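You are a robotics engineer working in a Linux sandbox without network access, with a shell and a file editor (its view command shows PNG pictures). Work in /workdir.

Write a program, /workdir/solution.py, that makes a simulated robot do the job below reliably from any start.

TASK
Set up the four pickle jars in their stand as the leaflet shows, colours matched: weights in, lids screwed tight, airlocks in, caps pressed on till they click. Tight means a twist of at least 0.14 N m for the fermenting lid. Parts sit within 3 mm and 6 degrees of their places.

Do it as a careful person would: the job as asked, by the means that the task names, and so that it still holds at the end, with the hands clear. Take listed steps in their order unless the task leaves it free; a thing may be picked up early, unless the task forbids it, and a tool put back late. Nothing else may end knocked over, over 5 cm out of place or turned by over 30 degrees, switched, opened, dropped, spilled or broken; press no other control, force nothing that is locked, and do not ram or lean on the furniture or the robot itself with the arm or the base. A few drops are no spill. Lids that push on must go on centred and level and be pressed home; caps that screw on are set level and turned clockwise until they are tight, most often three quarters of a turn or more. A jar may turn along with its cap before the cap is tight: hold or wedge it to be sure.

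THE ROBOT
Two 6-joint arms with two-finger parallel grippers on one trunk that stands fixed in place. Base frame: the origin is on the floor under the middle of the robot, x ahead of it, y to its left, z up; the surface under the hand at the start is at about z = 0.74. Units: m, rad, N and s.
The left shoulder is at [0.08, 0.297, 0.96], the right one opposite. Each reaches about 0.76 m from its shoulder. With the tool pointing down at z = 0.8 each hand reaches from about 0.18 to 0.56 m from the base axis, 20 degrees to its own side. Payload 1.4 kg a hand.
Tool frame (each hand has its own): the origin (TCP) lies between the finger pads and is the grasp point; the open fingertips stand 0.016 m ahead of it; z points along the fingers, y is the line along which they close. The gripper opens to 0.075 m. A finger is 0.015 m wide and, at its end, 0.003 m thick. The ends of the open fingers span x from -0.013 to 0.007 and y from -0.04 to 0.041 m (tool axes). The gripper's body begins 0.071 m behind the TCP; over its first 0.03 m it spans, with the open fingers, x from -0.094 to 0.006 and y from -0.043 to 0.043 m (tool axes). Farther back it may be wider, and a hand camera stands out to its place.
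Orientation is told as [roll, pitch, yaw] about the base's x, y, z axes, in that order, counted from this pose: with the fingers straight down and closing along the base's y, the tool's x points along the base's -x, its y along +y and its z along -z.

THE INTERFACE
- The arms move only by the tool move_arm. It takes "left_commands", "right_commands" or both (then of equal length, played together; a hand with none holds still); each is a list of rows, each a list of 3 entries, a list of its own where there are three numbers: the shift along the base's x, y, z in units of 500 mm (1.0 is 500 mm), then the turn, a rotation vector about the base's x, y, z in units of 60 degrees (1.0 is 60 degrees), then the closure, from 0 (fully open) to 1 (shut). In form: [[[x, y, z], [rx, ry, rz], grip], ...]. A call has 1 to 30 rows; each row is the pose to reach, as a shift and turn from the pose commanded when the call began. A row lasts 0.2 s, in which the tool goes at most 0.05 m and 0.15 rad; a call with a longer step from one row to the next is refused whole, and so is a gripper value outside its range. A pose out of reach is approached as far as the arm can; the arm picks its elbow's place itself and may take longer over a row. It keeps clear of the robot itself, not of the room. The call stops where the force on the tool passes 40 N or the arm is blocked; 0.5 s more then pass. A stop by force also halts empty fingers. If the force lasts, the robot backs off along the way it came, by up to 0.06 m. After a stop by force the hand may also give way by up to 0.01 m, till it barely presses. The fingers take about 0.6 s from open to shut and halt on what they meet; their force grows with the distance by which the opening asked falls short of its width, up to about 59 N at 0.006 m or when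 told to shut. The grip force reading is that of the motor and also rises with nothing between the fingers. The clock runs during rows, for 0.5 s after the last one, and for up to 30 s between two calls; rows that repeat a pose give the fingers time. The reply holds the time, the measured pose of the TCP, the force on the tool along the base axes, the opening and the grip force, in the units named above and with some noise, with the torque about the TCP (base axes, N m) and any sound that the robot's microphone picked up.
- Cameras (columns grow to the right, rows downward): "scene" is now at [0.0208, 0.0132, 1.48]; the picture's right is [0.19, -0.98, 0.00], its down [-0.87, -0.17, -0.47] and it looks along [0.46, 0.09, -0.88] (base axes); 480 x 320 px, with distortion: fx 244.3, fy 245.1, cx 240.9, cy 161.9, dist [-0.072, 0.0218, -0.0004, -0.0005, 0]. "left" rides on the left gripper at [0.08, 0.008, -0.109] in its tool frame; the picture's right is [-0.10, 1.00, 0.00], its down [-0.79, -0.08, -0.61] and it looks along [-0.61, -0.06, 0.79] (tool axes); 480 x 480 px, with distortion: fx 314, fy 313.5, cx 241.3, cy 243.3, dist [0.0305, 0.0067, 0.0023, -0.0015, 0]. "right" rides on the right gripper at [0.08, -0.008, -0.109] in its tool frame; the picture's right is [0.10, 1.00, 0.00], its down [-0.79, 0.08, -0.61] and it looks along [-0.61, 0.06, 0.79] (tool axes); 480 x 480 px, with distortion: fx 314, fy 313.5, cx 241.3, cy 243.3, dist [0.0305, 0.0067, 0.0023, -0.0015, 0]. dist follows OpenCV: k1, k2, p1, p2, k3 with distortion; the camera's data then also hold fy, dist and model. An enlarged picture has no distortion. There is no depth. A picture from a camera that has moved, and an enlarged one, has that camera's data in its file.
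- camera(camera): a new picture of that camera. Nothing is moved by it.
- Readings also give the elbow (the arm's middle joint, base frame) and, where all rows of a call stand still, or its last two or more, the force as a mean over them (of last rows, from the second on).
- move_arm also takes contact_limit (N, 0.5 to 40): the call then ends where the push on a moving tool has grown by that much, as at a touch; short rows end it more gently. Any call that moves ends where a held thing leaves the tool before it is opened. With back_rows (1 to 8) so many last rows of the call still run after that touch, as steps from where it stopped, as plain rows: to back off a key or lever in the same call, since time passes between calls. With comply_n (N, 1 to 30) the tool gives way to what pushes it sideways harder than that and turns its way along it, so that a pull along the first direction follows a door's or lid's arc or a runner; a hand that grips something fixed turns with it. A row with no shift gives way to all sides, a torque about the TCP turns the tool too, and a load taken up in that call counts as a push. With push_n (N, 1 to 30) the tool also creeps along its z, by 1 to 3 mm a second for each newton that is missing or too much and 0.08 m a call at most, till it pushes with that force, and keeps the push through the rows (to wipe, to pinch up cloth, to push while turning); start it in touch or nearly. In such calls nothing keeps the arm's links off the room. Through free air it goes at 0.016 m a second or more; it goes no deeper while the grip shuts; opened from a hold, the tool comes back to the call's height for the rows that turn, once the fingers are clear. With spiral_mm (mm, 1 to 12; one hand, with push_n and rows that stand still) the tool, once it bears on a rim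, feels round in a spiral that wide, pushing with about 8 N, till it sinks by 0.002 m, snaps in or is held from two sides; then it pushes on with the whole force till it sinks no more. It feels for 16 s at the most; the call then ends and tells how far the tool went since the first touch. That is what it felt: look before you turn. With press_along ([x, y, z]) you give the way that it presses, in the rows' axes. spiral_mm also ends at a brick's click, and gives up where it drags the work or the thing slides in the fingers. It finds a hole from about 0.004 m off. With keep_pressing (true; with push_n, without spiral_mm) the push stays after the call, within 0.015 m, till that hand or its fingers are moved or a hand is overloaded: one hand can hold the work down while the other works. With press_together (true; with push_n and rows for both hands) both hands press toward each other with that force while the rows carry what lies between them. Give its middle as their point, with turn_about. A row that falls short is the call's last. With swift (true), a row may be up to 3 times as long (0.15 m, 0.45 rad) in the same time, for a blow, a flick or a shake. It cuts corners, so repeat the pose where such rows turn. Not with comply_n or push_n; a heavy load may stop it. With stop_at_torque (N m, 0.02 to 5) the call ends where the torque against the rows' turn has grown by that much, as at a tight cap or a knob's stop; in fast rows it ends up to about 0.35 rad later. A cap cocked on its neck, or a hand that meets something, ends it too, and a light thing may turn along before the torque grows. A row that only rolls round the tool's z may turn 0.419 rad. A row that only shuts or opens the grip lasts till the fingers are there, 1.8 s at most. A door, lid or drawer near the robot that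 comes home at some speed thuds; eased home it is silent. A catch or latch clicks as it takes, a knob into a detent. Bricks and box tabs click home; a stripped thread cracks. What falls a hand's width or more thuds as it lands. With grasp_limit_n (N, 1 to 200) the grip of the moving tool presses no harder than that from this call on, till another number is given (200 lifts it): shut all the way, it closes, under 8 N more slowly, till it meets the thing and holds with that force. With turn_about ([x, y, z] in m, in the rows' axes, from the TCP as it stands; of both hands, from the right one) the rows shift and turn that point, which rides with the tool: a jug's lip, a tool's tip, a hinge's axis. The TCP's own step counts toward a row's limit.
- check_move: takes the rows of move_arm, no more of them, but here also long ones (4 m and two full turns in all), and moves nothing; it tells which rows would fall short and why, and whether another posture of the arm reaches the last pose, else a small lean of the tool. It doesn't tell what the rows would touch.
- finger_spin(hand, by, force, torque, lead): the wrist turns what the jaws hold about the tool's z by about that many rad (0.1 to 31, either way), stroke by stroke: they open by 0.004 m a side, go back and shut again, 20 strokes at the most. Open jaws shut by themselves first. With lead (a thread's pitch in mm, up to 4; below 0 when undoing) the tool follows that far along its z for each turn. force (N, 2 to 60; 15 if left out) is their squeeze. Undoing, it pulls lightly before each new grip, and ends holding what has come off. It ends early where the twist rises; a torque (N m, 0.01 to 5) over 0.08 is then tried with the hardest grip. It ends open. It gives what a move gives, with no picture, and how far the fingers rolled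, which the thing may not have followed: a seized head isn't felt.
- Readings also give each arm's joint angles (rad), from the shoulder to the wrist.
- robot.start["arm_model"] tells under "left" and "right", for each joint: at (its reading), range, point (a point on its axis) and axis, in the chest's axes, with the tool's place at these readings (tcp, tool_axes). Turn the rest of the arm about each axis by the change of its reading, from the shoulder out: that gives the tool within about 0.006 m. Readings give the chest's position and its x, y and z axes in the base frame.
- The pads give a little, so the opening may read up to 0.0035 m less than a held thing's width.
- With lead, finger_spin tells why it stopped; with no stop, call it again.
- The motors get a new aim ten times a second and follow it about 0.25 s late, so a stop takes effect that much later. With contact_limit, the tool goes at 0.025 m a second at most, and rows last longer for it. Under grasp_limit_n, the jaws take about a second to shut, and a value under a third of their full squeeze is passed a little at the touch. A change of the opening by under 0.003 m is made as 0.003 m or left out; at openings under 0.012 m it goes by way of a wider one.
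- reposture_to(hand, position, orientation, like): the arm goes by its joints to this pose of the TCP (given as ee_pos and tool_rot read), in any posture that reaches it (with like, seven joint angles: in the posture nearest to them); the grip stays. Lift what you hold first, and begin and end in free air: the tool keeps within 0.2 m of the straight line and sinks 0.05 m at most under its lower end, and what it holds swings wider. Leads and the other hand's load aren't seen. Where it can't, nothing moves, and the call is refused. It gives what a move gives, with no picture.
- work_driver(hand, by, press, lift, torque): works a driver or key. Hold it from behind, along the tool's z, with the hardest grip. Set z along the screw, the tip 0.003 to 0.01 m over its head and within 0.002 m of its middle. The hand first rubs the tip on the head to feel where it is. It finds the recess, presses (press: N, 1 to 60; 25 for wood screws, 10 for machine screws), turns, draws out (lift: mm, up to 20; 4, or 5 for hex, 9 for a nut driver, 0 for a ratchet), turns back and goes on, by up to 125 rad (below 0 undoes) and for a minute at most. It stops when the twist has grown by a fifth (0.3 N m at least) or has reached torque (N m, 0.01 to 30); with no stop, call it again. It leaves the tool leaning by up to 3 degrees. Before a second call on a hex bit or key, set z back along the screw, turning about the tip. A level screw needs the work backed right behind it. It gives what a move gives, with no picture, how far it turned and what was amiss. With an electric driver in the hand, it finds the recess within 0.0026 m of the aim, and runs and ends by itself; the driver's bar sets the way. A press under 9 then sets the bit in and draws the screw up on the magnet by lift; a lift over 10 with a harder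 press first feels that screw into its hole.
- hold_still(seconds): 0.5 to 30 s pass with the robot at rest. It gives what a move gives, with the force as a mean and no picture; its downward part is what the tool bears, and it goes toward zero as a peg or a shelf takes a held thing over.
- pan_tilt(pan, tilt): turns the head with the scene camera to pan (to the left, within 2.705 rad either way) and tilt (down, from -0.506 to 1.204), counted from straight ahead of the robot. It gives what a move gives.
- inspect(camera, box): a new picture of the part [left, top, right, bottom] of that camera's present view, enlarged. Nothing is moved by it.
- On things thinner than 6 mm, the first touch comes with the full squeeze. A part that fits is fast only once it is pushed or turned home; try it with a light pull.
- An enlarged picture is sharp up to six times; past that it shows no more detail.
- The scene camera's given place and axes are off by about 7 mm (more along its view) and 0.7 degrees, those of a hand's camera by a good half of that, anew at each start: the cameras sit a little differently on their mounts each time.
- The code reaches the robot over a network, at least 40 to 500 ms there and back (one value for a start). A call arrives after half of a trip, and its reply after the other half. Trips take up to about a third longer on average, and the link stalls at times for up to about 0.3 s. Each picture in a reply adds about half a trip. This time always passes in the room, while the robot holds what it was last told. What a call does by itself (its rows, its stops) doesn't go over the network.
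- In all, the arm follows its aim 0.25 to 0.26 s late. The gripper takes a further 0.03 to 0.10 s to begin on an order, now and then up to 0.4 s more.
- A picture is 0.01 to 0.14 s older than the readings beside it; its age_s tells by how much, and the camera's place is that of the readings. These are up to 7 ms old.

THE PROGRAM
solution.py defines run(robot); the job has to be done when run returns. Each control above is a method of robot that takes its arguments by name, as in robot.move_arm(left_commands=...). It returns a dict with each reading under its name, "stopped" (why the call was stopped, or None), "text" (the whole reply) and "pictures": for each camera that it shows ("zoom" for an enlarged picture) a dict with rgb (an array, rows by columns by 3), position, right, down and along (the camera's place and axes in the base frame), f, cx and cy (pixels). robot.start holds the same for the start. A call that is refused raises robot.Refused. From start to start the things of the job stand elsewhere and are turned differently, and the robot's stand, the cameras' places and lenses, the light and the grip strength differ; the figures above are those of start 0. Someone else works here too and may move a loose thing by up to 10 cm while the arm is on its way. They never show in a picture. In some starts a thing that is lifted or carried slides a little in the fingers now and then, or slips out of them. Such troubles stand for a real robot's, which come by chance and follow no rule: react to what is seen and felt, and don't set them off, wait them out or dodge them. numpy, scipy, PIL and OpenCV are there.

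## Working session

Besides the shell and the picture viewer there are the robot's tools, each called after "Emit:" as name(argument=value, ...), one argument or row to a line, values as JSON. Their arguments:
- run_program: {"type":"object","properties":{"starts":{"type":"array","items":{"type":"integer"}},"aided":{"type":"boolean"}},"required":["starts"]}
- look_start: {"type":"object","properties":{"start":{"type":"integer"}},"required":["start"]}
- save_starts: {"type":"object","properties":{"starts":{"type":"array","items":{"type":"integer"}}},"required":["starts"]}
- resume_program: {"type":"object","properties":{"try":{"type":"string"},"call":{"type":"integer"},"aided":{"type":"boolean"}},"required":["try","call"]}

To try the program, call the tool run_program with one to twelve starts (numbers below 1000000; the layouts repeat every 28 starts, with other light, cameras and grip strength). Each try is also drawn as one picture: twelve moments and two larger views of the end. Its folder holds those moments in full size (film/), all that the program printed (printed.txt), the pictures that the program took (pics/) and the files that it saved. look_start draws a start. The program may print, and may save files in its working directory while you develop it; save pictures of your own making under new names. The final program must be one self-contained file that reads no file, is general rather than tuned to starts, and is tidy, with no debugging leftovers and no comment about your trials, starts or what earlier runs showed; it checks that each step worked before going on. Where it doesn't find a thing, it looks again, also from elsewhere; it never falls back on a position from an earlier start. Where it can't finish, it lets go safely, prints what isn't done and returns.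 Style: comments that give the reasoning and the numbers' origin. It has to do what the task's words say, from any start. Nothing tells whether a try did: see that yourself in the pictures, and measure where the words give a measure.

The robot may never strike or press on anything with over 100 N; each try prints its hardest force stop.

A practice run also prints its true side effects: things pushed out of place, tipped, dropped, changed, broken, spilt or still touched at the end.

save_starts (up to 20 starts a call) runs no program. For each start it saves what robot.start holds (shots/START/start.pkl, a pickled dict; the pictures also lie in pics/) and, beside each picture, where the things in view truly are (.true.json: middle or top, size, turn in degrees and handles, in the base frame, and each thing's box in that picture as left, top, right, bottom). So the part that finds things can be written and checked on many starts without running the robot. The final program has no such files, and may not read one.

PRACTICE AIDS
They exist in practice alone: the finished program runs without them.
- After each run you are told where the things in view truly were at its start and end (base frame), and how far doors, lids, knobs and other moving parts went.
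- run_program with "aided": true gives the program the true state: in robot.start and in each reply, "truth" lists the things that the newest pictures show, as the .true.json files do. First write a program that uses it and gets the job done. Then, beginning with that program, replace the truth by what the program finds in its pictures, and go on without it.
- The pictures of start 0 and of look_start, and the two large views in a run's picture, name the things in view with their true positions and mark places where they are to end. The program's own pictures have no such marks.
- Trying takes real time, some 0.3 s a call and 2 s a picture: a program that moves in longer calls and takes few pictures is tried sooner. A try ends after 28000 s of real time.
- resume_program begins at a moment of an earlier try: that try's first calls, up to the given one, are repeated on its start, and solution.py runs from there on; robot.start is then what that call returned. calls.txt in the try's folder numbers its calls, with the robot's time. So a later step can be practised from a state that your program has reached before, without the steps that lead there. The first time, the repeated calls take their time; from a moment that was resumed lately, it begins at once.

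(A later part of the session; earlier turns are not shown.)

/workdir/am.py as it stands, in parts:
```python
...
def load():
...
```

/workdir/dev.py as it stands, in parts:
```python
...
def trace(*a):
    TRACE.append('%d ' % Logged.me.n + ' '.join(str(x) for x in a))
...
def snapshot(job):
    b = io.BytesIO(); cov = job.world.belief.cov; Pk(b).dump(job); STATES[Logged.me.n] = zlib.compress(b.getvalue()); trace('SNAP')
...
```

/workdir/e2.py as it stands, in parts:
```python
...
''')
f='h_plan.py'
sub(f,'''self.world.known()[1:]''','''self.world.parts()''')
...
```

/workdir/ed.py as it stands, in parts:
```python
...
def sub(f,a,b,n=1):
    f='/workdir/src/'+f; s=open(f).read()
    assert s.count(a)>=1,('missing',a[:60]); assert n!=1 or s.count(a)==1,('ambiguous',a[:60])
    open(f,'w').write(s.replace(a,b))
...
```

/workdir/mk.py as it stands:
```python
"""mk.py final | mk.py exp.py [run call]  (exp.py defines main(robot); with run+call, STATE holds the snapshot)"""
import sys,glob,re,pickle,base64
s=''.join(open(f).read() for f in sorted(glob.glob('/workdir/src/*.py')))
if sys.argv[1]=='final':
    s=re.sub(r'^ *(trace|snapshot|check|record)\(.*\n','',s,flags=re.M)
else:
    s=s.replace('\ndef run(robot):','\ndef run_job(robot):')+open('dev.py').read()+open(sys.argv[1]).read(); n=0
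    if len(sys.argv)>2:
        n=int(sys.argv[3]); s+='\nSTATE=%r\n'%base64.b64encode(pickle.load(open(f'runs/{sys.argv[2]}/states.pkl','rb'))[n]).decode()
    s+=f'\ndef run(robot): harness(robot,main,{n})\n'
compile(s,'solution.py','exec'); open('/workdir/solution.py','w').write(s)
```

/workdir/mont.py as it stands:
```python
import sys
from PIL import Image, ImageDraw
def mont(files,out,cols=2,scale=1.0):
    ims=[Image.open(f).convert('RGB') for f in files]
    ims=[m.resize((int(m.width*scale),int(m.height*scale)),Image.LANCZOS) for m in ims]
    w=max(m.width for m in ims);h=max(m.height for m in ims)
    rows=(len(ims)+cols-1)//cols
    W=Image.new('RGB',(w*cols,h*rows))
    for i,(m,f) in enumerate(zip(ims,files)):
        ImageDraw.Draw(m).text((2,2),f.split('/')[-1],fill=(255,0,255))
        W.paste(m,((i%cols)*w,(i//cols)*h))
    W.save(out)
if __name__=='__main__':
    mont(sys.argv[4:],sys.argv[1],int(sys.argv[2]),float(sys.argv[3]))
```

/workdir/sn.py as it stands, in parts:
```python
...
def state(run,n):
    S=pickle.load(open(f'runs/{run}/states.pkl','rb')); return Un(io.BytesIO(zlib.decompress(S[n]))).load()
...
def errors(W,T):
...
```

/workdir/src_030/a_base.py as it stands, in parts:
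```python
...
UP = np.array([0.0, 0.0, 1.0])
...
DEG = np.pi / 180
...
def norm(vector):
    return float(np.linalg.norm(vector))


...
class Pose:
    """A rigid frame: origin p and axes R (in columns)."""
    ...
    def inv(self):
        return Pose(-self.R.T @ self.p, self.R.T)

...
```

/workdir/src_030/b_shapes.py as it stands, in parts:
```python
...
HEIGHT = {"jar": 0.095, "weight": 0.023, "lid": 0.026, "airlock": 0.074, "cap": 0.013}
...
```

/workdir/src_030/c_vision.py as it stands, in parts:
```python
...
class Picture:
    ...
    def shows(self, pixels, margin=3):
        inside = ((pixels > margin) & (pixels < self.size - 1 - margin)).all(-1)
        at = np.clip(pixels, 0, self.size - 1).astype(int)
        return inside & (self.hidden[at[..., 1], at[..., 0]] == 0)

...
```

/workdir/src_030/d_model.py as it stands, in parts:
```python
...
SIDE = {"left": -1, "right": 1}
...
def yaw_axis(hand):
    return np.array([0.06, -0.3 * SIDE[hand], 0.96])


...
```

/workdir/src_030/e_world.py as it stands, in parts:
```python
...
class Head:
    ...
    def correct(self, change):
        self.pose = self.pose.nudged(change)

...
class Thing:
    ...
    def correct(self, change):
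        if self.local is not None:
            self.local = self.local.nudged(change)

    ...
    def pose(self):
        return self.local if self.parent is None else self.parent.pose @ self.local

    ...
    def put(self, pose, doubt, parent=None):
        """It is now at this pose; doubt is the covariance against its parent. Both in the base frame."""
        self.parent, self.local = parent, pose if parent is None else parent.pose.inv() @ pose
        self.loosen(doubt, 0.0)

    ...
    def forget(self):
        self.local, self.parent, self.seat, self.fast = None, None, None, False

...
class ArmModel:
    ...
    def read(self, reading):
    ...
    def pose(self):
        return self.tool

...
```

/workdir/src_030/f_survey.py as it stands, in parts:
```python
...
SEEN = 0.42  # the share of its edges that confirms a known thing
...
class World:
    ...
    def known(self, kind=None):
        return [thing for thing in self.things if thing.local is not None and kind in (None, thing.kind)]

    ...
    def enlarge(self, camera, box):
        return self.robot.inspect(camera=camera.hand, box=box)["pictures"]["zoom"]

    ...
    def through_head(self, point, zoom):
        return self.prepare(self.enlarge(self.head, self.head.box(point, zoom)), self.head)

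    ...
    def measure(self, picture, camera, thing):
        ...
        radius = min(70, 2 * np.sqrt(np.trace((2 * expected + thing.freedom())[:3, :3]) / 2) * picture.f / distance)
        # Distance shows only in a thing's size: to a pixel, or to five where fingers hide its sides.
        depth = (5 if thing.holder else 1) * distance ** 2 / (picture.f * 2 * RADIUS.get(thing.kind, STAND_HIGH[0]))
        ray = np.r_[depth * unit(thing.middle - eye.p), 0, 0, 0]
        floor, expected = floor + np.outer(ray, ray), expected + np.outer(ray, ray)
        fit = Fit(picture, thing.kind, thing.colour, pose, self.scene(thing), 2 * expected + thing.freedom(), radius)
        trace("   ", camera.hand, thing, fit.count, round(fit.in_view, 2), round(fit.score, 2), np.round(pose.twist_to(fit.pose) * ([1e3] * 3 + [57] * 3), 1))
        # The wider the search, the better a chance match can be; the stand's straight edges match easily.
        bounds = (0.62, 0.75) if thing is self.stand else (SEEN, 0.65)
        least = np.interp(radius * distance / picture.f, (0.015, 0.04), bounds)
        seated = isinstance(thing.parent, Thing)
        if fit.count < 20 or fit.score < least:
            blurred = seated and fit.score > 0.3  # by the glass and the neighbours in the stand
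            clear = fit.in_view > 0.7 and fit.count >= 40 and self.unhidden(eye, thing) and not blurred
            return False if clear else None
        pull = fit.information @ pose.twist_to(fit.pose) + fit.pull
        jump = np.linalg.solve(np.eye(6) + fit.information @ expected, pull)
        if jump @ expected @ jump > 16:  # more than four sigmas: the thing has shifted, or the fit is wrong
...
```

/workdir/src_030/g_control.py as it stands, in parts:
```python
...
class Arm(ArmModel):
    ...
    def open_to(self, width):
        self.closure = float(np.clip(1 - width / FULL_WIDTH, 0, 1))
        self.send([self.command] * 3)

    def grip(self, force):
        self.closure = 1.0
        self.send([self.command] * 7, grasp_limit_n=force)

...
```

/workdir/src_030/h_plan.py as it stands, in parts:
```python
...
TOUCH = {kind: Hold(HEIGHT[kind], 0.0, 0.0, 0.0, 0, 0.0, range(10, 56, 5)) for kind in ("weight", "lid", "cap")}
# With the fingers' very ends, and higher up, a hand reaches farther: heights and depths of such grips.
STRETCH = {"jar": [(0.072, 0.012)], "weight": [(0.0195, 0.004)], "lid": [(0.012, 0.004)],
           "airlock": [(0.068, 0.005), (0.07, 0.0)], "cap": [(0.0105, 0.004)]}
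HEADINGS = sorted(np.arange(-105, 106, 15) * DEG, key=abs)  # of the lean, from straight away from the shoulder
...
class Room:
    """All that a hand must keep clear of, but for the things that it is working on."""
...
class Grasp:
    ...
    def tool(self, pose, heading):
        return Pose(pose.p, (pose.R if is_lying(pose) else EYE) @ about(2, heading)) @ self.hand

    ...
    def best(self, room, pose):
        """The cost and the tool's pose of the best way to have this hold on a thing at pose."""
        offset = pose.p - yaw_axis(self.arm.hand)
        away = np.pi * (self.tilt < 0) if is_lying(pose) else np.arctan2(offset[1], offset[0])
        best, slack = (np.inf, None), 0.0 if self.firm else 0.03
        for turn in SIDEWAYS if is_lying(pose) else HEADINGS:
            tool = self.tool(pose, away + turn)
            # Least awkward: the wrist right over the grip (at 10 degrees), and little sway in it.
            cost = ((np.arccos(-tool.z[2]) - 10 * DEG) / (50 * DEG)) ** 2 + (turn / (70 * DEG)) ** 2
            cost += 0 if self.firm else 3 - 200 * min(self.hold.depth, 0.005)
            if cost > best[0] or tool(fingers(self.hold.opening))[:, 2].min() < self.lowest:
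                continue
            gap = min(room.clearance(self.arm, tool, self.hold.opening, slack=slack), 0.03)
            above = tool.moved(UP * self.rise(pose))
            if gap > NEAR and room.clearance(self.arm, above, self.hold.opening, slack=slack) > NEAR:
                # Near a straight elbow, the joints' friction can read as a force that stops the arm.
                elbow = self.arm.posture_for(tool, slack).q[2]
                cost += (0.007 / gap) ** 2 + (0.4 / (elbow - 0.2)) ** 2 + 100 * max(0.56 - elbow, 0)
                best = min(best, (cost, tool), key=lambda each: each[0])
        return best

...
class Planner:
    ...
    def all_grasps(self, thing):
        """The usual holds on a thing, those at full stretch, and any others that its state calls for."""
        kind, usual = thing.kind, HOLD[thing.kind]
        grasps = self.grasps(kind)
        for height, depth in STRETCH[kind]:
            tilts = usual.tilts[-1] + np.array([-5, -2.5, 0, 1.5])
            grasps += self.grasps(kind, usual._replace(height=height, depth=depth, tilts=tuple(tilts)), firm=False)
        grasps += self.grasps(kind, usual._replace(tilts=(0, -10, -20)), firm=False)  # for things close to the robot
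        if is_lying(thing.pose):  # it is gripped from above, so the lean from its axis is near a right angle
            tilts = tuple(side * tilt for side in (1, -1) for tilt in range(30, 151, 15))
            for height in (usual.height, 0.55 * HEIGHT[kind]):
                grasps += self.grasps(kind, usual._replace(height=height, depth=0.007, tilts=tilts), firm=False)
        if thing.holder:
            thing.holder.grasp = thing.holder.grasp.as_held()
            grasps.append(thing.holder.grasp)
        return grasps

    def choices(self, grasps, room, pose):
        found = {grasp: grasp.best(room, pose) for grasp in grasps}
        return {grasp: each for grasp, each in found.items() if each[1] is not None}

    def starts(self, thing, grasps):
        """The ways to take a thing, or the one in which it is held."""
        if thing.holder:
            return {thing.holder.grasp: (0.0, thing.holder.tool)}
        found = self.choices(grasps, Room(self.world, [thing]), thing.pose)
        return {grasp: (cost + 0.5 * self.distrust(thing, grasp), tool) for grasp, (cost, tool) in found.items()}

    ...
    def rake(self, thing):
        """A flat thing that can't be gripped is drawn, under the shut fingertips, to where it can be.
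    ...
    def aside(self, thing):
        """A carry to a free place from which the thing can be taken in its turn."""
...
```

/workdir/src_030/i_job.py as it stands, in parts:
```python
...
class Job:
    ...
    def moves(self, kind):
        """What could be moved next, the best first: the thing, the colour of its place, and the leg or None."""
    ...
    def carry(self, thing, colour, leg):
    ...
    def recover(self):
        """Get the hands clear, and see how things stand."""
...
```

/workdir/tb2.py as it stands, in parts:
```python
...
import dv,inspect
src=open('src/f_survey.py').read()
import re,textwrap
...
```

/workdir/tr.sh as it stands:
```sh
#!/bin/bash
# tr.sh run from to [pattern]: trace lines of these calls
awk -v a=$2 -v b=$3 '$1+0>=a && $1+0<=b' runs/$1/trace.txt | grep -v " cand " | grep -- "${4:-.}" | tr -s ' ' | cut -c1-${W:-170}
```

```bash
cd /workdir && W=140 ./tr.sh 030_start193 100 260 "PLAN\|REP\|MISHAP" | awk '{printf "%s | ", $0} END {print ""}' | cut -c1-1500; W=190 ./tr.sh 030_start193 164 166 "drive\|STOP" | tail -4; echo; W=140 ./tr.sh 030_start170 690 800 "PLAN\|REP\|MISHAP" | awk '{printf "%s | ", $0} END {print ""}' | cut -c1-1100;  W=140 ./tr.sh 030_start170 728 736 " airlock \|drive" | cut -c1-150 | tail -9
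```

```text
108 REP down yellow jar 50 [ 4.3 0.8 10.7] | 110 REP sunk yellow jar [ 0.8 -1.5 6.5] | 116 REP down yellow jar 50 [ 5. 1.5 10.5] | 117 REP sunk yellow jar [4.8 0.7 9.9] | 128 REP down yellow jar 50 [-0.7 -1.3 1.2] | 129 REP sunk yellow jar [-1.4 -2.1 -0.4] | 134 REP seated yellow jar [0.5 0.2 0.3] 0.2 | 134 PLAN purple jar [0.4711 0.2652 0.74 ] purple left 50 True 2.69 True | 163 REP down purple jar 50 [ 2. -2.7 10.5] | 164 REP sunk purple jar [ 0.3 -0.3 9.8] | 166 MISHAP stopped in row 3 (left hand): the arm was blocked; the commanded pose is now the measured one | 177 PLAN purple jar [0.2514 0.4611 1.0875] purple left 50 True 2.65 True | 191 REP down purple jar 50 [0.3 0.3 0.7] | 192 REP sunk purple jar [-0.3 0.6 -2.3] | 197 REP seated purple jar [ 0.6 -0.3 0.3] 0.1 | 197 PLAN weight [0.3621 0.2654 0.74 ] green left 15 True 0.34 True | 222 REP down weight 15 [-1.6 1.4 0.5] | 222 REP sunk weight [-1.6 1.4 0.5] | 223 REP centred [0. 0.4 1.5] | 228 REP seated weight [ 0.5 -0.4 0.1] 0.1 | 228 PLAN weight [0.5149 0.1533 0.7401] red left 25 True 0.57 True | 253 REP down weight 25 [-0.4 0.6 0.5] | 253 REP sunk weight [-0.4 0.6 0.5] | 254 REP centred [0.2 0.6 1.6] | 259 REP seated weight [-0.2 0.8 0.2] 0.1 | 259 PLAN weight [0.6961 0.2049 0.74 ] yellow left 40 True 1.24 True | 
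164 drive left 4 short [ 1. 6. -8. -6. 4. 0.] xyz [ 1.1 -1.9 0.8] F [-0.2 1.1 1.3] [-0.13 -0.01 0.01] w 0.0552 
165 drive left 2 short [ 2. 2. -1. 5. -2. -2.] xyz [-1.4 -0.2 -1.8] F [-2.1 2.3 -2.7] [-0.01 -0.04 0.05] w 0.0552 
166 STOP stopped in row 3 (left hand): the arm was blocked; the commanded pose is now the measured one 0.0552 [-0.2 -0.7 -1.1]

711 REP down airlock 25 [-0.5 -0.1 1.7] | 712 REP sunk airlock [-1.4 0.8 -1.3] | 715 REP seen airlock [-0.1 0.2 -0.1] 0.1 | 721 REP seated airlock [0.1 0.2 0. ] 0.2 | 721 PLAN airlock [0.5084 0.2391 0.7401] red left 30 True 0.87 True | 736 MISHAP the airlock is badly held | 745 PLAN airlock [0.2712 0.4816 1.1002] red left 30 True 0.56 True | 751 MISHAP the airlock is badly held | 760 PLAN airlock [0.2713 0.4801 1.099 ] None left 30 True 0.35 False | 770 REP seated airlock None 0.0 | 770 PLAN airlock [0.3493 0.2107 0.7398] red left 30 True 0.85 True | 788 REP down airlock 30 [0.8 1.1 3.7] | 789 REP sunk airlock [-0.1 1.3 -1.1] | 792 REP seen airlock [ 0.1 -0.4 0.7] 0.2 | 798 REP seated airlock [-0.1 -0.4 0.1] 0.4 | 798 PLAN airlock [0.7252 0.3419 0.7399] yellow left 45 True 2.08 True | 
731 left airlock 281 0.86 0.66 [-0.5 0.5 0.5 0.4 0.7 -0. ]
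731 left airlock 62 0.36 0.73 [-0.7 0.4 -0.2 0.7 0.2 -0. ]
731 left airlock 168 1.0 0.56 [-4.4 -0.7 0.5 0.1 -0.5 0. ]
732 drive left 23 short [ 5. -8. 13. -10. 0. -4.] xyz [-1.3 -2. 0.8] F [ 1.1 -0.7 0.1] [-0.04 0.03 0.03] w 0.0292 
733 left airlock 196 0.84 0.39 [ 0.5 -0.2 -0. -0.1 -0.3 -0. ]
734 scene airlock 102 0.73 0.33 [-13.7 -0.1 16.1 -0.4 -0.6 0. ]
735 left airlock 186 0.82 0.16 [-17.6 19.9 38. -18.4 -15.7 -2.9]
736 scene airlock 59 0.38 0.19 [-80.3 -8.5 114.5 -7.6 -12.6 0. ]
736 MISHAP the airlock is badly held
```

```bash
cd /workdir && python3 mont.py /tmp/m.png 3 0.8 runs/030_start170/p0733.jpg runs/030_start170/p0734.jpg runs/030_start170/p0782.jpg; W=100 ./tr.sh 030_start170 746 790 "left airlock\|scene airlock" | awk '$4>150 || $2=="scene"' | cut -c1-40 | awk '{printf "%s | ", $0} END {print ""}'; cat > /tmp/a.py <<'EOF'
import glob,re,numpy as np
# scores of held airlocks in the hand camera at the first sight
for d in sorted(glob.glob('runs/030_*')):
    T=open(d+'/trace.txt').read().split('\n'); out=[]; on=False
    for l in T:
        if 'PLAN' in l: 
            on='PLAN airlock' in l
            if on: out.append([])
        w=l.split()
        if on and len(w)>5 and w[1] in('left','right') and w[2]=='airlock' and int(w[3])>170: out[-1].append(float(w[5]))
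        if 'REP down' in l: on=False
    print(d[-3:],[min(o[-3:]) for o in out if o],end=' ')
EOF
python3 - < /tmp/a.py
```

```text
748 left airlock 212 0.87 0.2 [-12. 1.8  | 749 scene airlock 106 0.67 0.35 [-31.7 0 | 750 left airlock 211 0.88 0.19 [-11.5 0. | 751 scene airlock 64 0.4 0.26 [-101.4 -7 | 760 scene airlock 55 0.36 0.28 [ -79.2 - | 760 scene airlock 140 1.0 0.6 [-8.8 -1.7 | 760 scene airlock 177 1.0 0.67 [-2.8 1.3 | 760 scene airlock 136 1.0 0.68 [ 3.5 1.3 | 760 scene airlock 58 0.38 0.26 [ -77.8 - | 760 scene airlock 139 1.0 0.6 [-8.5 -1.6 | 760 scene airlock 179 1.0 0.67 [-3.1 1.4 | 760 scene airlock 136 1.0 0.68 [ 3.4 1.3 | 762 left airlock 292 0.8 0.61 [-1.2 0.3  | 763 scene airlock 0 0.0 0.0 [0. 0. 0. 0. | 769 left airlock 396 1.0 0.67 [-0.3 1.1  | 770 scene airlock 217 0.6 0.63 [-5.4 -4. | 772 left airlock 393 1.0 0.65 [-0.7 0.7  | 773 scene airlock 136 0.73 0.62 [-0.6 -0 | 776 left airlock 391 1.0 0.67 [-1.2 -0.8 | 779 left airlock 289 0.8 0.59 [-1.3 -0.1 | 782 left airlock 190 0.83 0.46 [-1.3 0.6 | 783 scene airlock 117 0.75 0.34 [-16.3 0 | 785 left airlock 206 0.83 0.56 [-1.4 0.8 | 786 scene airlock 218 0.8 0.47 [-14.6 -0 | 
170 [0.65, 0.43, 0.44, 0.16, 0.19, 0.61, 0.46, 0.59] 171 [0.45, 0.43, 0.47, 0.58] 172 [0.48, 0.52, 0.55] 175 [0.53, 0.53, 0.54, 0.73] 179 [0.69, 0.56, 0.5, 0.54, 0.58] 184 [0.54, 0.52, 0.53, 0.71] 190 [0.55, 0.56, 0.62, 0.73] 191 [0.59, 0.57, 0.61, 0.77, 0.51] 192 [0.51, 0.53, 0.59, 0.65] 193 [0.47, 0.49, 0.58, 0.66] 194 [0.58, 0.63, 0.66, 0.73] 195 [0.62, 0.58, 0.73, 0.71, 0.44] 
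```

View /tmp/m.png

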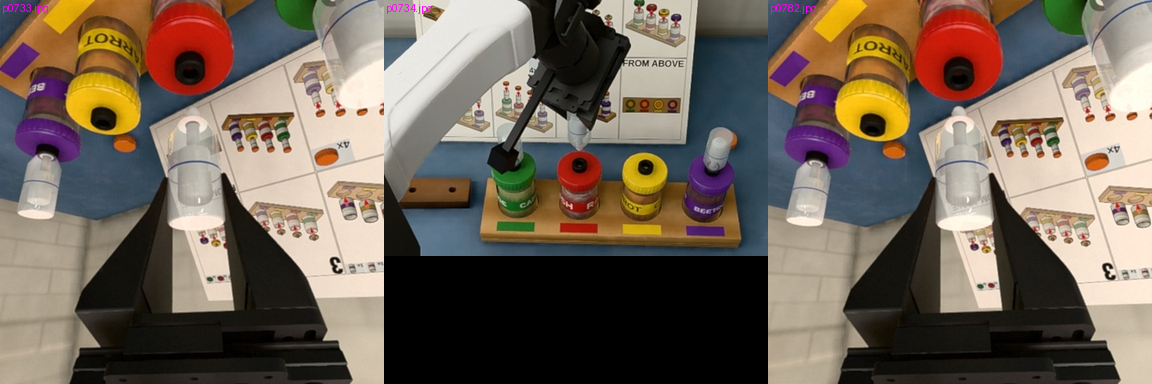

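```bash
cd /workdir && python3 - <<'EOF'
from ed import *
F,H='f_survey.py','h_plan.py'
sub(F,'''        bounds = (0.62, 0.75) if thing is self.stand else (SEEN, 0.65)
''','''        # A held airlock may have the leaflet behind it, against which its clear shell hardly shows.
        faint = thing.kind == "airlock" and thing.holder is camera
        bounds = (0.62, 0.75) if thing is self.stand else (0.33 if faint else SEEN, 0.65)
''')
sub(H,'''# With the fingers' very ends, and higher up, a hand reaches farther: heights and depths of such grips.
''','''# With the fingers' very ends, and higher up, a hand reaches farther: heights and depths of such grips.
# Ends that stop short of the axis hold by friction alone, so that is the last resort.
''')
sub(H,'''"airlock": [(0.068, 0.005), (0.07, 0.0)], "cap"''','''"airlock": [(0.068, 0.005), (0.07, 0.0), (0.07, -0.003), (0.07, -0.006)], "cap"''')
sub(H,'''            cost += 0 if self.firm else 3 - 200 * min(self.hold.depth, 0.005)
''','''            cost += 0 if self.firm else np.interp(self.hold.depth, (-0.006, 0.0, 0.005), (30, 3, 2))
''')
sub(H,'''np.array([-5, -2.5, 0, 1.5])''','''np.array([-5, -3.5, -2.5, -1.5, 0, 1.5])''')
EOF
cat > xs.py <<'EOF'
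# dev test: only the farthest airlock (aside) or weight (rake, then aside)
def main(robot):
    j=Job(robot); j.recover(); w=j.world; snapshot(j)
    al,we=(max(w.known(k),key=lambda t:norm((t.pose.p-yaw_axis('left'))[:2])) for k in('airlock','weight'))
    r=lambda t:round(norm((w.arms['left'].base.inv()(t.pose.p)-yaw_axis('left'))[:2]),4)
    t=al if r(al)>0.72 else we
    for i in range(4):
        try:
            if not j.sure: j.recover()
            if t is we and i==0: leg=j.planner.rake(t)
            else: leg=j.planner.aside(t)
            print(t,r(t),leg and (leg.grasp,leg.grasp.hold.depth,round(float(leg.cost),1),(leg.pose.p-t.pose.p).round(3)))
            if not leg: break
            j.carry(t,None,leg)
            if not(t is we and i==0): break
        except j.troubles as e:
            trace('MISHAP',e); print(e); j.sure=False
            j.recover()
            if t.local is None: break
EOF
python3 mk.py xs.py && python3 - <<'EOF'
from sn import *
j=state('030_start172',765); w=j.world; P=j.planner
for t in w.things: t.bound=None
t=[t for t in w.known('airlock') if not t.seat][0]
print([(g.hold.depth,round(g.tilt/DEG,1),round(float(c),1)) for g,(c,_) in P.starts(t,P.all_grasps(t)).items()])
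m=next((m for m in j.moves('airlock') if m[2]),None); print(m and (m[2].grasp.hold.depth,m[2].grasp.tilt/DEG,m[2].pose.p))
EOF
```

```text
[(-0.003, np.float64(71.5), 38.9), (-0.006, np.float64(71.5), 40.6), (-0.006, np.float64(72.5), 36.0)]
(-0.003, np.float64(71.5), array([ 0.35, -0.12,  0.74]))
```

Emit:
run_program(
  starts=[172,200,228,179,190],
  aided=true,
)

```text
start 172: the program ran to its end; ended at 129 s after 58 calls; force stops 0; side effects: none; picture: runs/031_start172/film.png
truly, at the start (base frame, m): pickle stand middle [0.488, 0.043, 0.753], turned -100.0 degrees; fermenting cabbage jar middle [0.55, -0.207, 0.787], turned 72.0 degrees; pickling weight middle [0.339, 0.252, 0.751], turned 116.0 degrees; airlock middle [0.535, 0.298, 0.777], turned 137.0 degrees; fermenting radish jar middle [0.536, 0.391, 0.787], turned 32.0 degrees; pickling weight middle [0.402, 0.467, 0.751], turned -176.0 degrees; airlock middle [0.799, 0.426, 0.777], turned -117.0 degrees; fermenting carrot jar middle [0.568, -0.36, 0.787], turned 18.0 degrees; pickling weight middle [0.526, 0.585, 0.751], turned 122.0 degrees; airlock middle [0.631, 0.216, 0.777], turned 120.0 degrees; fermenting beetroot jar middle [0.721, 0.289, 0.787], turned 44.0 degrees; pickling weight middle [0.41, 0.361, 0.751], turned -51.0 degrees; airlock middle [0.365, 0.544, 0.777], turned 149.0 degrees; fermenting lid middle [0.642, -0.046, 0.753], turned 158.0 degrees; fermenting lid middle [0.343, -0.149, 0.753], turned 161.0 degrees; airlock cap middle [0.386, -0.231, 0.746], turned -39.0 degrees
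truly, at the end (base frame, m): pickle stand middle [0.488, 0.043, 0.753], turned -100.0 degrees; fermenting cabbage jar middle [0.55, -0.207, 0.787], turned 72.0 degrees; pickling weight middle [0.339, 0.252, 0.751], turned 116.0 degrees; airlock middle [0.535, 0.298, 0.777], turned 137.0 degrees; fermenting radish jar middle [0.536, 0.391, 0.787], turned 32.0 degrees; pickling weight middle [0.402, 0.467, 0.751], turned -176.0 degrees; airlock middle [0.862, 0.393, 0.755], turned -118.0 degrees; fermenting carrot jar middle [0.568, -0.36, 0.787], turned 18.0 degrees; pickling weight middle [0.526, 0.585, 0.751], turned 122.0 degrees; airlock middle [0.631, 0.216, 0.777], turned 120.0 degrees; fermenting beetroot jar middle [0.721, 0.289, 0.787], turned 44.0 degrees; pickling weight middle [0.41, 0.361, 0.751], turned -51.0 degrees; airlock middle [0.365, 0.544, 0.777], turned 149.0 degrees; fermenting lid middle [0.642, -0.046, 0.753], turned 158.0 degrees; airlock cap middle [0.645, -0.237, 0.746], turned 28.0 degrees; fermenting lid middle [0.343, -0.149, 0.753], turned 161.0 degrees
airlock 0.7621 (left 72, -0.006, 69.7, array([-0.496, -0.498,  0.   ]))
the grip on the airlock is 0 mm wide
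airlock 0.7896 None

start 200: the program ran to its end; ended at 122 s after 60 calls; force stops 0; side effects: none; picture: runs/031_start200/film.png
truly, at the start (base frame, m): pickle stand middle [0.488, 0.044, 0.753], turned -100.0 degrees; fermenting cabbage jar middle [0.55, -0.207, 0.787], turned 72.0 degrees; pickling weight middle [0.339, 0.252, 0.751], turned 116.0 degrees; airlock middle [0.535, 0.298, 0.777], turned 137.0 degrees; fermenting radish jar middle [0.536, 0.391, 0.787], turned 32.0 degrees; pickling weight middle [0.401, 0.467, 0.751], turned -176.0 degrees; airlock middle [0.799, 0.426, 0.777], turned -117.0 degrees; fermenting carrot jar middle [0.568, -0.36, 0.787], turned 18.0 degrees; pickling weight middle [0.526, 0.585, 0.751], turned 122.0 degrees; airlock middle [0.631, 0.216, 0.777], turned 120.0 degrees; fermenting beetroot jar middle [0.721, 0.29, 0.787], turned 44.0 degrees; pickling weight middle [0.41, 0.362, 0.751], turned -51.0 degrees; airlock middle [0.364, 0.544, 0.777], turned 149.0 degrees; fermenting lid middle [0.642, -0.046, 0.753], turned 158.0 degrees; airlock cap middle [0.646, -0.237, 0.746], turned 28.0 degrees; fermenting lid middle [0.343, -0.149, 0.753], turned 161.0 degrees
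truly, at the end (base frame, m): pickle stand middle [0.488, 0.044, 0.753], turned -100.0 degrees; fermenting cabbage jar middle [0.55, -0.207, 0.787], turned 72.0 degrees; pickling weight middle [0.339, 0.252, 0.751], turned 116.0 degrees; airlock middle [0.535, 0.298, 0.777], turned 137.0 degrees; fermenting radish jar middle [0.536, 0.391, 0.787], turned 32.0 degrees; pickling weight middle [0.401, 0.467, 0.751], turned -176.0 degrees; airlock middle [0.324, -0.077, 0.777], turned 142.0 degrees; fermenting carrot jar middle [0.568, -0.36, 0.787], turned 18.0 degrees; pickling weight middle [0.526, 0.585, 0.751], turned 122.0 degrees; airlock middle [0.631, 0.216, 0.777], turned 120.0 degrees; fermenting beetroot jar middle [0.721, 0.29, 0.787], turned 44.0 degrees; pickling weight middle [0.41, 0.362, 0.751], turned -51.0 degrees; airlock middle [0.364, 0.544, 0.777], turned 149.0 degrees; fermenting lid middle [0.642, -0.046, 0.753], turned 158.0 degrees; airlock cap middle [0.646, -0.237, 0.746], turned 28.0 degrees; fermenting lid middle [0.343, -0.149, 0.753], turned 161.0 degrees
airlock 0.7533 (left 76, 0.0, 12.9, array([-0.473, -0.495, -0.   ]))

start 228: the program ran to its end; ended at 122 s after 62 calls; force stops 0; side effects: none; picture: runs/031_start228/film.png
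truly, at the start (base frame, m): pickle stand middle [0.488, 0.044, 0.753], turned -100.0 degrees; fermenting cabbage jar middle [0.55, -0.207, 0.787], turned 72.0 degrees; pickling weight middle [0.339, 0.252, 0.751], turned 116.0 degrees; airlock middle [0.535, 0.298, 0.777], turned 137.0 degrees; fermenting radish jar middle [0.536, 0.391, 0.787], turned 32.0 degrees; pickling weight middle [0.401, 0.467, 0.751], turned -176.0 degrees; airlock middle [0.799, 0.426, 0.777], turned -117.0 degrees; fermenting carrot jar middle [0.568, -0.36, 0.787], turned 18.0 degrees; pickling weight middle [0.526, 0.585, 0.751], turned 122.0 degrees; airlock middle [0.631, 0.216, 0.777], turned 120.0 degrees; fermenting beetroot jar middle [0.721, 0.29, 0.787], turned 44.0 degrees; pickling weight middle [0.41, 0.362, 0.751], turned -51.0 degrees; airlock middle [0.364, 0.544, 0.777], turned 149.0 degrees; fermenting lid middle [0.642, -0.046, 0.753], turned 158.0 degrees; airlock cap middle [0.646, -0.237, 0.746], turned 28.0 degrees; fermenting lid middle [0.343, -0.149, 0.753], turned 161.0 degrees
truly, at the end (base frame, m): pickle stand middle [0.488, 0.044, 0.753], turned -100.0 degrees; fermenting cabbage jar middle [0.55, -0.207, 0.787], turned 72.0 degrees; pickling weight middle [0.339, 0.252, 0.751], turned 116.0 degrees; airlock middle [0.535, 0.298, 0.777], turned 137.0 degrees; fermenting radish jar middle [0.536, 0.391, 0.787], turned 32.0 degrees; pickling weight middle [0.401, 0.467, 0.751], turned -176.0 degrees; airlock middle [0.877, 0.412, 0.755], turned 111.0 degrees; fermenting carrot jar middle [0.568, -0.36, 0.787], turned 18.0 degrees; pickling weight middle [0.526, 0.585, 0.751], turned 122.0 degrees; airlock middle [0.631, 0.216, 0.777], turned 120.0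 degrees; fermenting beetroot jar middle [0.721, 0.29, 0.787], turned 44.0 degrees; pickling weight middle [0.41, 0.362, 0.751], turned -51.0 degrees; airlock middle [0.364, 0.544, 0.777], turned 149.0 degrees; fermenting lid middle [0.642, -0.046, 0.753], turned 158.0 degrees; airlock cap middle [0.646, -0.237, 0.746], turned 28.0 degrees; fermenting lid middle [0.343, -0.149, 0.753], turned 161.0 degrees
airlock 0.7605 (left 76, -0.003, 51.3, array([-0.49 , -0.494,  0.   ]))
the grip on the airlock is 0 mm wide
airlock 0.8182 None

start 179: the program ran to its end; ended at 166 s after 78 calls; force stops 0; side effects: none; picture: runs/031_start179/film.png
truly, at the start (base frame, m): pickle stand middle [0.516, -0.031, 0.753], turned -88.0 degrees; fermenting cabbage jar middle [0.635, -0.068, 0.787], turned 38.0 degrees; pickling weight middle [0.356, -0.031, 0.751], turned -141.0 degrees; airlock middle [0.706, 0.454, 0.777], turned -86.0 degrees; fermenting radish jar middle [0.342, 0.45, 0.787], turned 56.0 degrees; pickling weight middle [0.512, 0.398, 0.751], turned 105.0 degrees; airlock middle [0.583, 0.483, 0.777], turned 5.0 degrees; fermenting carrot jar middle [0.336, -0.24, 0.787], turned -118.0 degrees; pickling weight middle [0.334, 0.301, 0.751], turned 57.0 degrees; airlock middle [0.426, 0.396, 0.777], turned -120.0 degrees; fermenting beetroot jar middle [0.63, 0.152, 0.787], turned -142.0 degrees; pickling weight middle [0.76, 0.354, 0.751], turned 57.0 degrees; airlock middle [0.403, 0.039, 0.777], turned -16.0 degrees; fermenting lid middle [0.366, 0.118, 0.753], turned -146.0 degrees; airlock cap middle [0.485, -0.341, 0.746], turned 145.0 degrees; fermenting lid middle [0.582, -0.425, 0.753], turned -126.0 degrees
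truly, at the end (base frame, m): pickle stand middle [0.516, -0.031, 0.753], turned -88.0 degrees; fermenting cabbage jar middle [0.635, -0.068, 0.787], turned 38.0 degrees; pickling weight middle [0.356, -0.031, 0.751], turned -141.0 degrees; airlock middle [0.706, 0.454, 0.777], turned -86.0 degrees; fermenting radish jar middle [0.342, 0.45, 0.787], turned 56.0 degrees; pickling weight middle [0.512, 0.398, 0.751], turned 105.0 degrees; airlock middle [0.583, 0.483, 0.777], turned 5.0 degrees; fermenting carrot jar middle [0.336, -0.24, 0.787], turned -118.0 degrees; pickling weight middle [0.334, 0.301, 0.751], turned 57.0 degrees; airlock middle [0.426, 0.396, 0.777], turned -120.0 degrees; fermenting beetroot jar middle [0.63, 0.152, 0.787], turned -142.0 degrees; pickling weight middle [0.392, 0.214, 0.752], turned 53.0 degrees; airlock middle [0.403, 0.039, 0.777], turned -16.0 degrees; fermenting lid middle [0.366, 0.118, 0.753], turned -146.0 degrees; airlock cap middle [0.485, -0.341, 0.746], turned 145.0 degrees; fermenting lid middle [0.582, -0.425, 0.753], turned -126.0 degrees
weight 0.6815 (left 50, 0.0, 3.6, array([-0.017,  0.01 ,  0.   ]))
weight 0.6843 (left 52, 0.004, 8.6, array([-0.37, -0.14,  0.  ]))

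start 190: the program ran to its end; ended at 160 s after 76 calls; force stops 0; side effects: none; picture: runs/031_start190/film.png
truly, at the start (base frame, m): pickle stand middle [0.461, 0.036, 0.753], turned -88.0 degrees; fermenting cabbage jar middle [0.468, -0.418, 0.787], turned 85.0 degrees; pickling weight middle [0.749, 0.335, 0.751], turned -122.0 degrees; airlock middle [0.652, 0.549, 0.777], turned 144.0 degrees; fermenting radish jar middle [0.4, 0.522, 0.787], turned -116.0 degrees; pickling weight middle [0.339, 0.378, 0.751], turned -103.0 degrees; airlock middle [0.505, 0.373, 0.777], turned 30.0 degrees; fermenting carrot jar middle [0.395, -0.279, 0.787], turned -8.0 degrees; pickling weight middle [0.461, 0.286, 0.751], turned -57.0 degrees; airlock middle [0.712, 0.399, 0.777], turned -74.0 degrees; fermenting beetroot jar middle [0.336, 0.045, 0.787], turned 159.0 degrees; pickling weight middle [0.319, 0.168, 0.751], turned 90.0 degrees; airlock middle [0.582, 0.226, 0.777], turned 152.0 degrees; fermenting lid middle [0.585, 0.123, 0.753], turned -155.0 degrees; airlock cap middle [0.34, -0.197, 0.746], turned -5.0 degrees; fermenting lid middle [0.357, -0.406, 0.753], turned -99.0 degrees
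truly, at the end (base frame, m): pickle stand middle [0.461, 0.036, 0.753], turned -88.0 degrees; fermenting cabbage jar middle [0.468, -0.418, 0.787], turned 85.0 degrees; pickling weight middle [0.433, 0.421, 0.752], turned -123.0 degrees; airlock middle [0.652, 0.549, 0.777], turned 144.0 degrees; fermenting radish jar middle [0.4, 0.522, 0.787], turned -116.0 degrees; pickling weight middle [0.339, 0.378, 0.751], turned -103.0 degrees; airlock middle [0.505, 0.373, 0.777], turned 30.0 degrees; fermenting carrot jar middle [0.395, -0.279, 0.787], turned -8.0 degrees; pickling weight middle [0.461, 0.286, 0.751], turned -57.0 degrees; airlock middle [0.712, 0.399, 0.777], turned -74.0 degrees; fermenting beetroot jar middle [0.336, 0.045, 0.787], turned 159.0 degrees; pickling weight middle [0.319, 0.168, 0.751], turned 90.0 degrees; airlock middle [0.582, 0.226, 0.777], turned 152.0 degrees; fermenting lid middle [0.585, 0.123, 0.753], turned -155.0 degrees; airlock cap middle [0.34, -0.197, 0.746], turned -5.0 degrees; fermenting lid middle [0.357, -0.406, 0.753], turned -99.0 degrees
weight 0.6668 (left 55, 0.0, 1.6, array([0.02, 0.  , 0.  ]))
the weight is not where it should be
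weight 0.6676 (left 50, 0.007, 3.3, array([-0.318,  0.087, -0.   ]))
```

```bash
cd /workdir; for r in 172 228 200; do W=135 ./tr.sh 031_start$r 42 50 "TRUTH\|settled\|MISHAP" | tail -3; done; echo; W=165 ./tr.sh 031_start179 43 56 "TRUTH\|drive\|settled" | tail -10; cat > /tmp/a.py <<'EOF'
from sn import *
import glob,json
j=state('030_start172',765); w=j.world; a=w.arms['left']; P=j.planner
a.errors[:3]=0; a.errors[3:6]=[0,-0.9*DEG,0]; a.errors[6:12]=0; a.correct(np.zeros(30))
w.rack=w.leaflet=None
for t in w.things: t.forget()
room=Room(w); M={}
for kind in HEIGHT:
    t=[t for t in w.things if t.kind==kind][0]; t.put(Pose((0.5,0.3,0.74)),np.zeros((6,6)))
    G=[g for g in P.all_grasps(t) if g.arm is a and g.hold.depth>=0 and g.tilt>0.7]
    for r in np.arange(0.79,0.6,-0.002):
        c=P.choices(G,room,Pose((0.06+r,0.3,0.74)))
        if c: M[kind]=r; print(kind,round(r,3),[(g.hold.depth,round(g.tilt/DEG,1)) for g in c]); break
for n in range(28):
    T={}
    for f in glob.glob(f'shots/{n}/**/*.true.json',recursive=True):
        d=json.load(open(f)); d=d if isinstance(d,list) else next(v for v in d.values() if isinstance(v,list))
        for x in d:
            if 'centre' in x: T[tuple(np.round(x['centre'],2))]=x
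    for x in T.values():
        k=x['name'].split()[-1]; c=np.array(x['centre'][:2]); r=min(norm(c-yaw_axis(h)[:2]) for h in SIDE)
        if k in M and r>M[k]-0.03: print(n,k,round((M[k]-r)*1e3),end='; ')
EOF
python3 - < /tmp/a.py
```

```text
43 TRUTH airlock [17.4 12.3 -0. ] z 0.777 tilt 0/0.0
48 settled [-0.1 -0.1 0.3 0.3 -1. 1.4]
49 MISHAP the grip on the airlock is 0 mm wide
43 TRUTH airlock [12.3 8.1 -0. ] z 0.777 tilt 0/0.0
46 TRUTH airlock [13.4 8.8 -0. ] z 0.777 tilt 0/0.0
45 TRUTH airlock [-17.1 -3.8 -0. ] z 0.777 tilt 0/0.0
46 settled [-0.2 -0.3 -1.2 -0.2 0.9 -0.1]
49 TRUTH airlock [-20.6 -3.3 -1.1] z 0.793 tilt 2/2.1

47 drive left 1 short [ 1. 0. -9. 13. -1. -0.] xyz [-0.3 -1.1 1.6] F [6.5 0.9 0.5] [-0.01 0.02 0. ] w 0.0 
48 drive left 1 short [ 1. 12. 5. -12. 7. 1.] xyz [-0.8 0.2 -8.4] F [-1. 0.8 0.3] [-0.01 0.01 0.01] w 0.0 
49 drive left 1 short [-1. -1. -4. 2. -3. -1.] xyz [0.6 0. 2.3] F [-0.4 0. 0.4] [-0.04 -0.01 -0.01] w 0.0 
49 settled [ 1.3 -0. 2.3 0.1 0.9 -0.5]
50 drive left 2 short [ -0. 4. -10. 30. 1. -1.] xyz [-3.9 0.1 -4. ] F [-4.5 -0.5 2.6] [0.01 0.02 0.01] w 0.0 
51 drive left 4 short [ 1. 1. 4. -26. -3. -1.] xyz [ 3.5 -0.3 2.3] F [-4.5 -0.1 4.8] [ 0.04 -0.09 0.02] w 0.0 
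52 drive left 3 short [ 0. 5. -2. -14. 1. 0.] xyz [ 2.1 0.3 -0. ] F [-4.9 -0.7 5.4] [-0.03 -0.03 0.02] w 0.0 
53 drive left 11 short [ -6. -15. -13. -36. -4. -7.] xyz [12. 5.7 20.7] F [ 0.7 -1.4 2.4] [ 0.03 -0.03 0.05] w 0.0 
54 drive left 2 short [ -3. 8. -16. 14. 2. -5.] xyz [-0.1 2.6 -1.2] F [ 1.3 -0.7 -0.8] [-0.01 0.03 0.01] w 0.0 
55 drive left 3 short [ 0. -2. -0. -1. -1. -0.] xyz [ 0.7 -0.3 1.7] F [ 7.5 1.1 -3.1] [0.01 0.02 0. ] w 0.0 
jar 0.752 [(0.012, np.float64(71.5))]
weight 0.718 [(0.004, np.float64(56.5))]
lid 0.714 [(0.004, np.float64(55.0))]
airlock 0.77 [(0.0, np.float64(76.5))]
cap 0.714 [(0.004, np.float64(55.0))]
4 airlock 20; 8 weight 16; 11 weight 16; 22 weight 28; 
```

```bash
cd /workdir && cat >> xs.py <<'EOF'
_take=Job.take
def take(s,thing,grasp):
    arm=grasp.arm; w=s.world
    trace('REP pre',w.robot.n+1,(arm.tool.inv()(thing.pose(UP*grasp.hold.height))*1e3).round(1))
    w.enlarge(arm,[140,130,340,330]); w.through_head(thing.pose(UP*0.07),6)
    if grasp.hold.depth<=0:
        arm.open_to(0.036); w.enlarge(arm,[140,130,340,330])
        arm.grip(3); arm.grip(3); w.enlarge(arm,[140,130,340,330]); print('light',arm.width)
        grasp.hold=grasp.hold._replace(force=5)
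    _take(s,thing,grasp)
Job.take=take
EOF
python3 mk.py xs.py
```

```text
(no output)
```

Emit:
run_program(
  starts=[172,228],
  aided=true,
)

```text
start 172: the program ran to its end; ended at 138 s after 66 calls; force stops 0; side effects: none; picture: runs/032_start172/film.png
truly, at the start (base frame, m): pickle stand middle [0.488, 0.043, 0.753], turned -100.0 degrees; fermenting cabbage jar middle [0.55, -0.207, 0.787], turned 72.0 degrees; pickling weight middle [0.339, 0.252, 0.751], turned 116.0 degrees; airlock middle [0.535, 0.298, 0.777], turned 137.0 degrees; fermenting radish jar middle [0.536, 0.391, 0.787], turned 32.0 degrees; pickling weight middle [0.402, 0.467, 0.751], turned -176.0 degrees; airlock middle [0.799, 0.426, 0.777], turned -117.0 degrees; fermenting carrot jar middle [0.568, -0.36, 0.787], turned 18.0 degrees; pickling weight middle [0.526, 0.585, 0.751], turned 122.0 degrees; airlock middle [0.631, 0.216, 0.777], turned 120.0 degrees; fermenting beetroot jar middle [0.721, 0.289, 0.787], turned 44.0 degrees; pickling weight middle [0.41, 0.361, 0.751], turned -51.0 degrees; airlock middle [0.365, 0.544, 0.777], turned 149.0 degrees; fermenting lid middle [0.642, -0.046, 0.753], turned 158.0 degrees; fermenting lid middle [0.343, -0.149, 0.753], turned 161.0 degrees; airlock cap middle [0.386, -0.231, 0.746], turned -39.0 degrees
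truly, at the end (base frame, m): pickle stand middle [0.488, 0.043, 0.753], turned -100.0 degrees; fermenting cabbage jar middle [0.55, -0.207, 0.787], turned 72.0 degrees; pickling weight middle [0.339, 0.252, 0.751], turned 116.0 degrees; airlock middle [0.535, 0.298, 0.777], turned 137.0 degrees; fermenting radish jar middle [0.536, 0.391, 0.787], turned 32.0 degrees; pickling weight middle [0.402, 0.467, 0.751], turned -176.0 degrees; airlock middle [0.735, 0.419, 0.755], turned -83.0 degrees; fermenting carrot jar middle [0.568, -0.36, 0.787], turned 18.0 degrees; pickling weight middle [0.526, 0.585, 0.751], turned 122.0 degrees; airlock middle [0.631, 0.216, 0.777], turned 120.0 degrees; fermenting beetroot jar middle [0.721, 0.289, 0.787], turned 44.0 degrees; pickling weight middle [0.41, 0.361, 0.751], turned -51.0 degrees; airlock middle [0.365, 0.544, 0.777], turned 149.0 degrees; fermenting lid middle [0.642, -0.046, 0.753], turned 158.0 degrees; airlock cap middle [0.645, -0.237, 0.746], turned 28.0 degrees; fermenting lid middle [0.343, -0.149, 0.753], turned 161.0 degrees
airlock 0.7621 (left 72, -0.006, 69.2, array([-0.481, -0.498,  0.   ]))
light 0.0
the grip on the airlock is 0 mm wide
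airlock 0.7335 None

start 228: the program ran to its end; ended at 122 s after 66 calls; force stops 0; side effects: none; picture: runs/032_start228/film.png
truly, at the start (base frame, m): pickle stand middle [0.488, 0.044, 0.753], turned -100.0 degrees; fermenting cabbage jar middle [0.55, -0.207, 0.787], turned 72.0 degrees; pickling weight middle [0.339, 0.252, 0.751], turned 116.0 degrees; airlock middle [0.535, 0.298, 0.777], turned 137.0 degrees; fermenting radish jar middle [0.536, 0.391, 0.787], turned 32.0 degrees; pickling weight middle [0.401, 0.467, 0.751], turned -176.0 degrees; airlock middle [0.799, 0.426, 0.777], turned -117.0 degrees; fermenting carrot jar middle [0.568, -0.36, 0.787], turned 18.0 degrees; pickling weight middle [0.526, 0.585, 0.751], turned 122.0 degrees; airlock middle [0.631, 0.216, 0.777], turned 120.0 degrees; fermenting beetroot jar middle [0.721, 0.29, 0.787], turned 44.0 degrees; pickling weight middle [0.41, 0.362, 0.751], turned -51.0 degrees; airlock middle [0.364, 0.544, 0.777], turned 149.0 degrees; fermenting lid middle [0.642, -0.046, 0.753], turned 158.0 degrees; airlock cap middle [0.646, -0.237, 0.746], turned 28.0 degrees; fermenting lid middle [0.343, -0.149, 0.753], turned 161.0 degrees
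truly, at the end (base frame, m): pickle stand middle [0.488, 0.044, 0.753], turned -100.0 degrees; fermenting cabbage jar middle [0.55, -0.207, 0.787], turned 72.0 degrees; pickling weight middle [0.339, 0.252, 0.751], turned 116.0 degrees; airlock middle [0.535, 0.298, 0.777], turned 137.0 degrees; fermenting radish jar middle [0.536, 0.391, 0.787], turned 32.0 degrees; pickling weight middle [0.401, 0.467, 0.751], turned -176.0 degrees; airlock middle [0.869, 0.448, 0.755], turned -73.0 degrees; fermenting carrot jar middle [0.568, -0.36, 0.787], turned 18.0 degrees; pickling weight middle [0.526, 0.585, 0.751], turned 122.0 degrees; airlock middle [0.631, 0.216, 0.777], turned 120.0 degrees; fermenting beetroot jar middle [0.721, 0.29, 0.787], turned 44.0 degrees; pickling weight middle [0.41, 0.362, 0.751], turned -51.0 degrees; airlock middle [0.364, 0.544, 0.777], turned 149.0 degrees; fermenting lid middle [0.642, -0.046, 0.753], turned 158.0 degrees; airlock cap middle [0.646, -0.237, 0.746], turned 28.0 degrees; fermenting lid middle [0.343, -0.149, 0.753], turned 161.0 degrees
airlock 0.7602 (left 76, -0.003, 50.3, array([-0.49 , -0.493,  0.   ]))
light 0.0
the grip on the airlock is 0 mm wide
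airlock 0.7791 None
```

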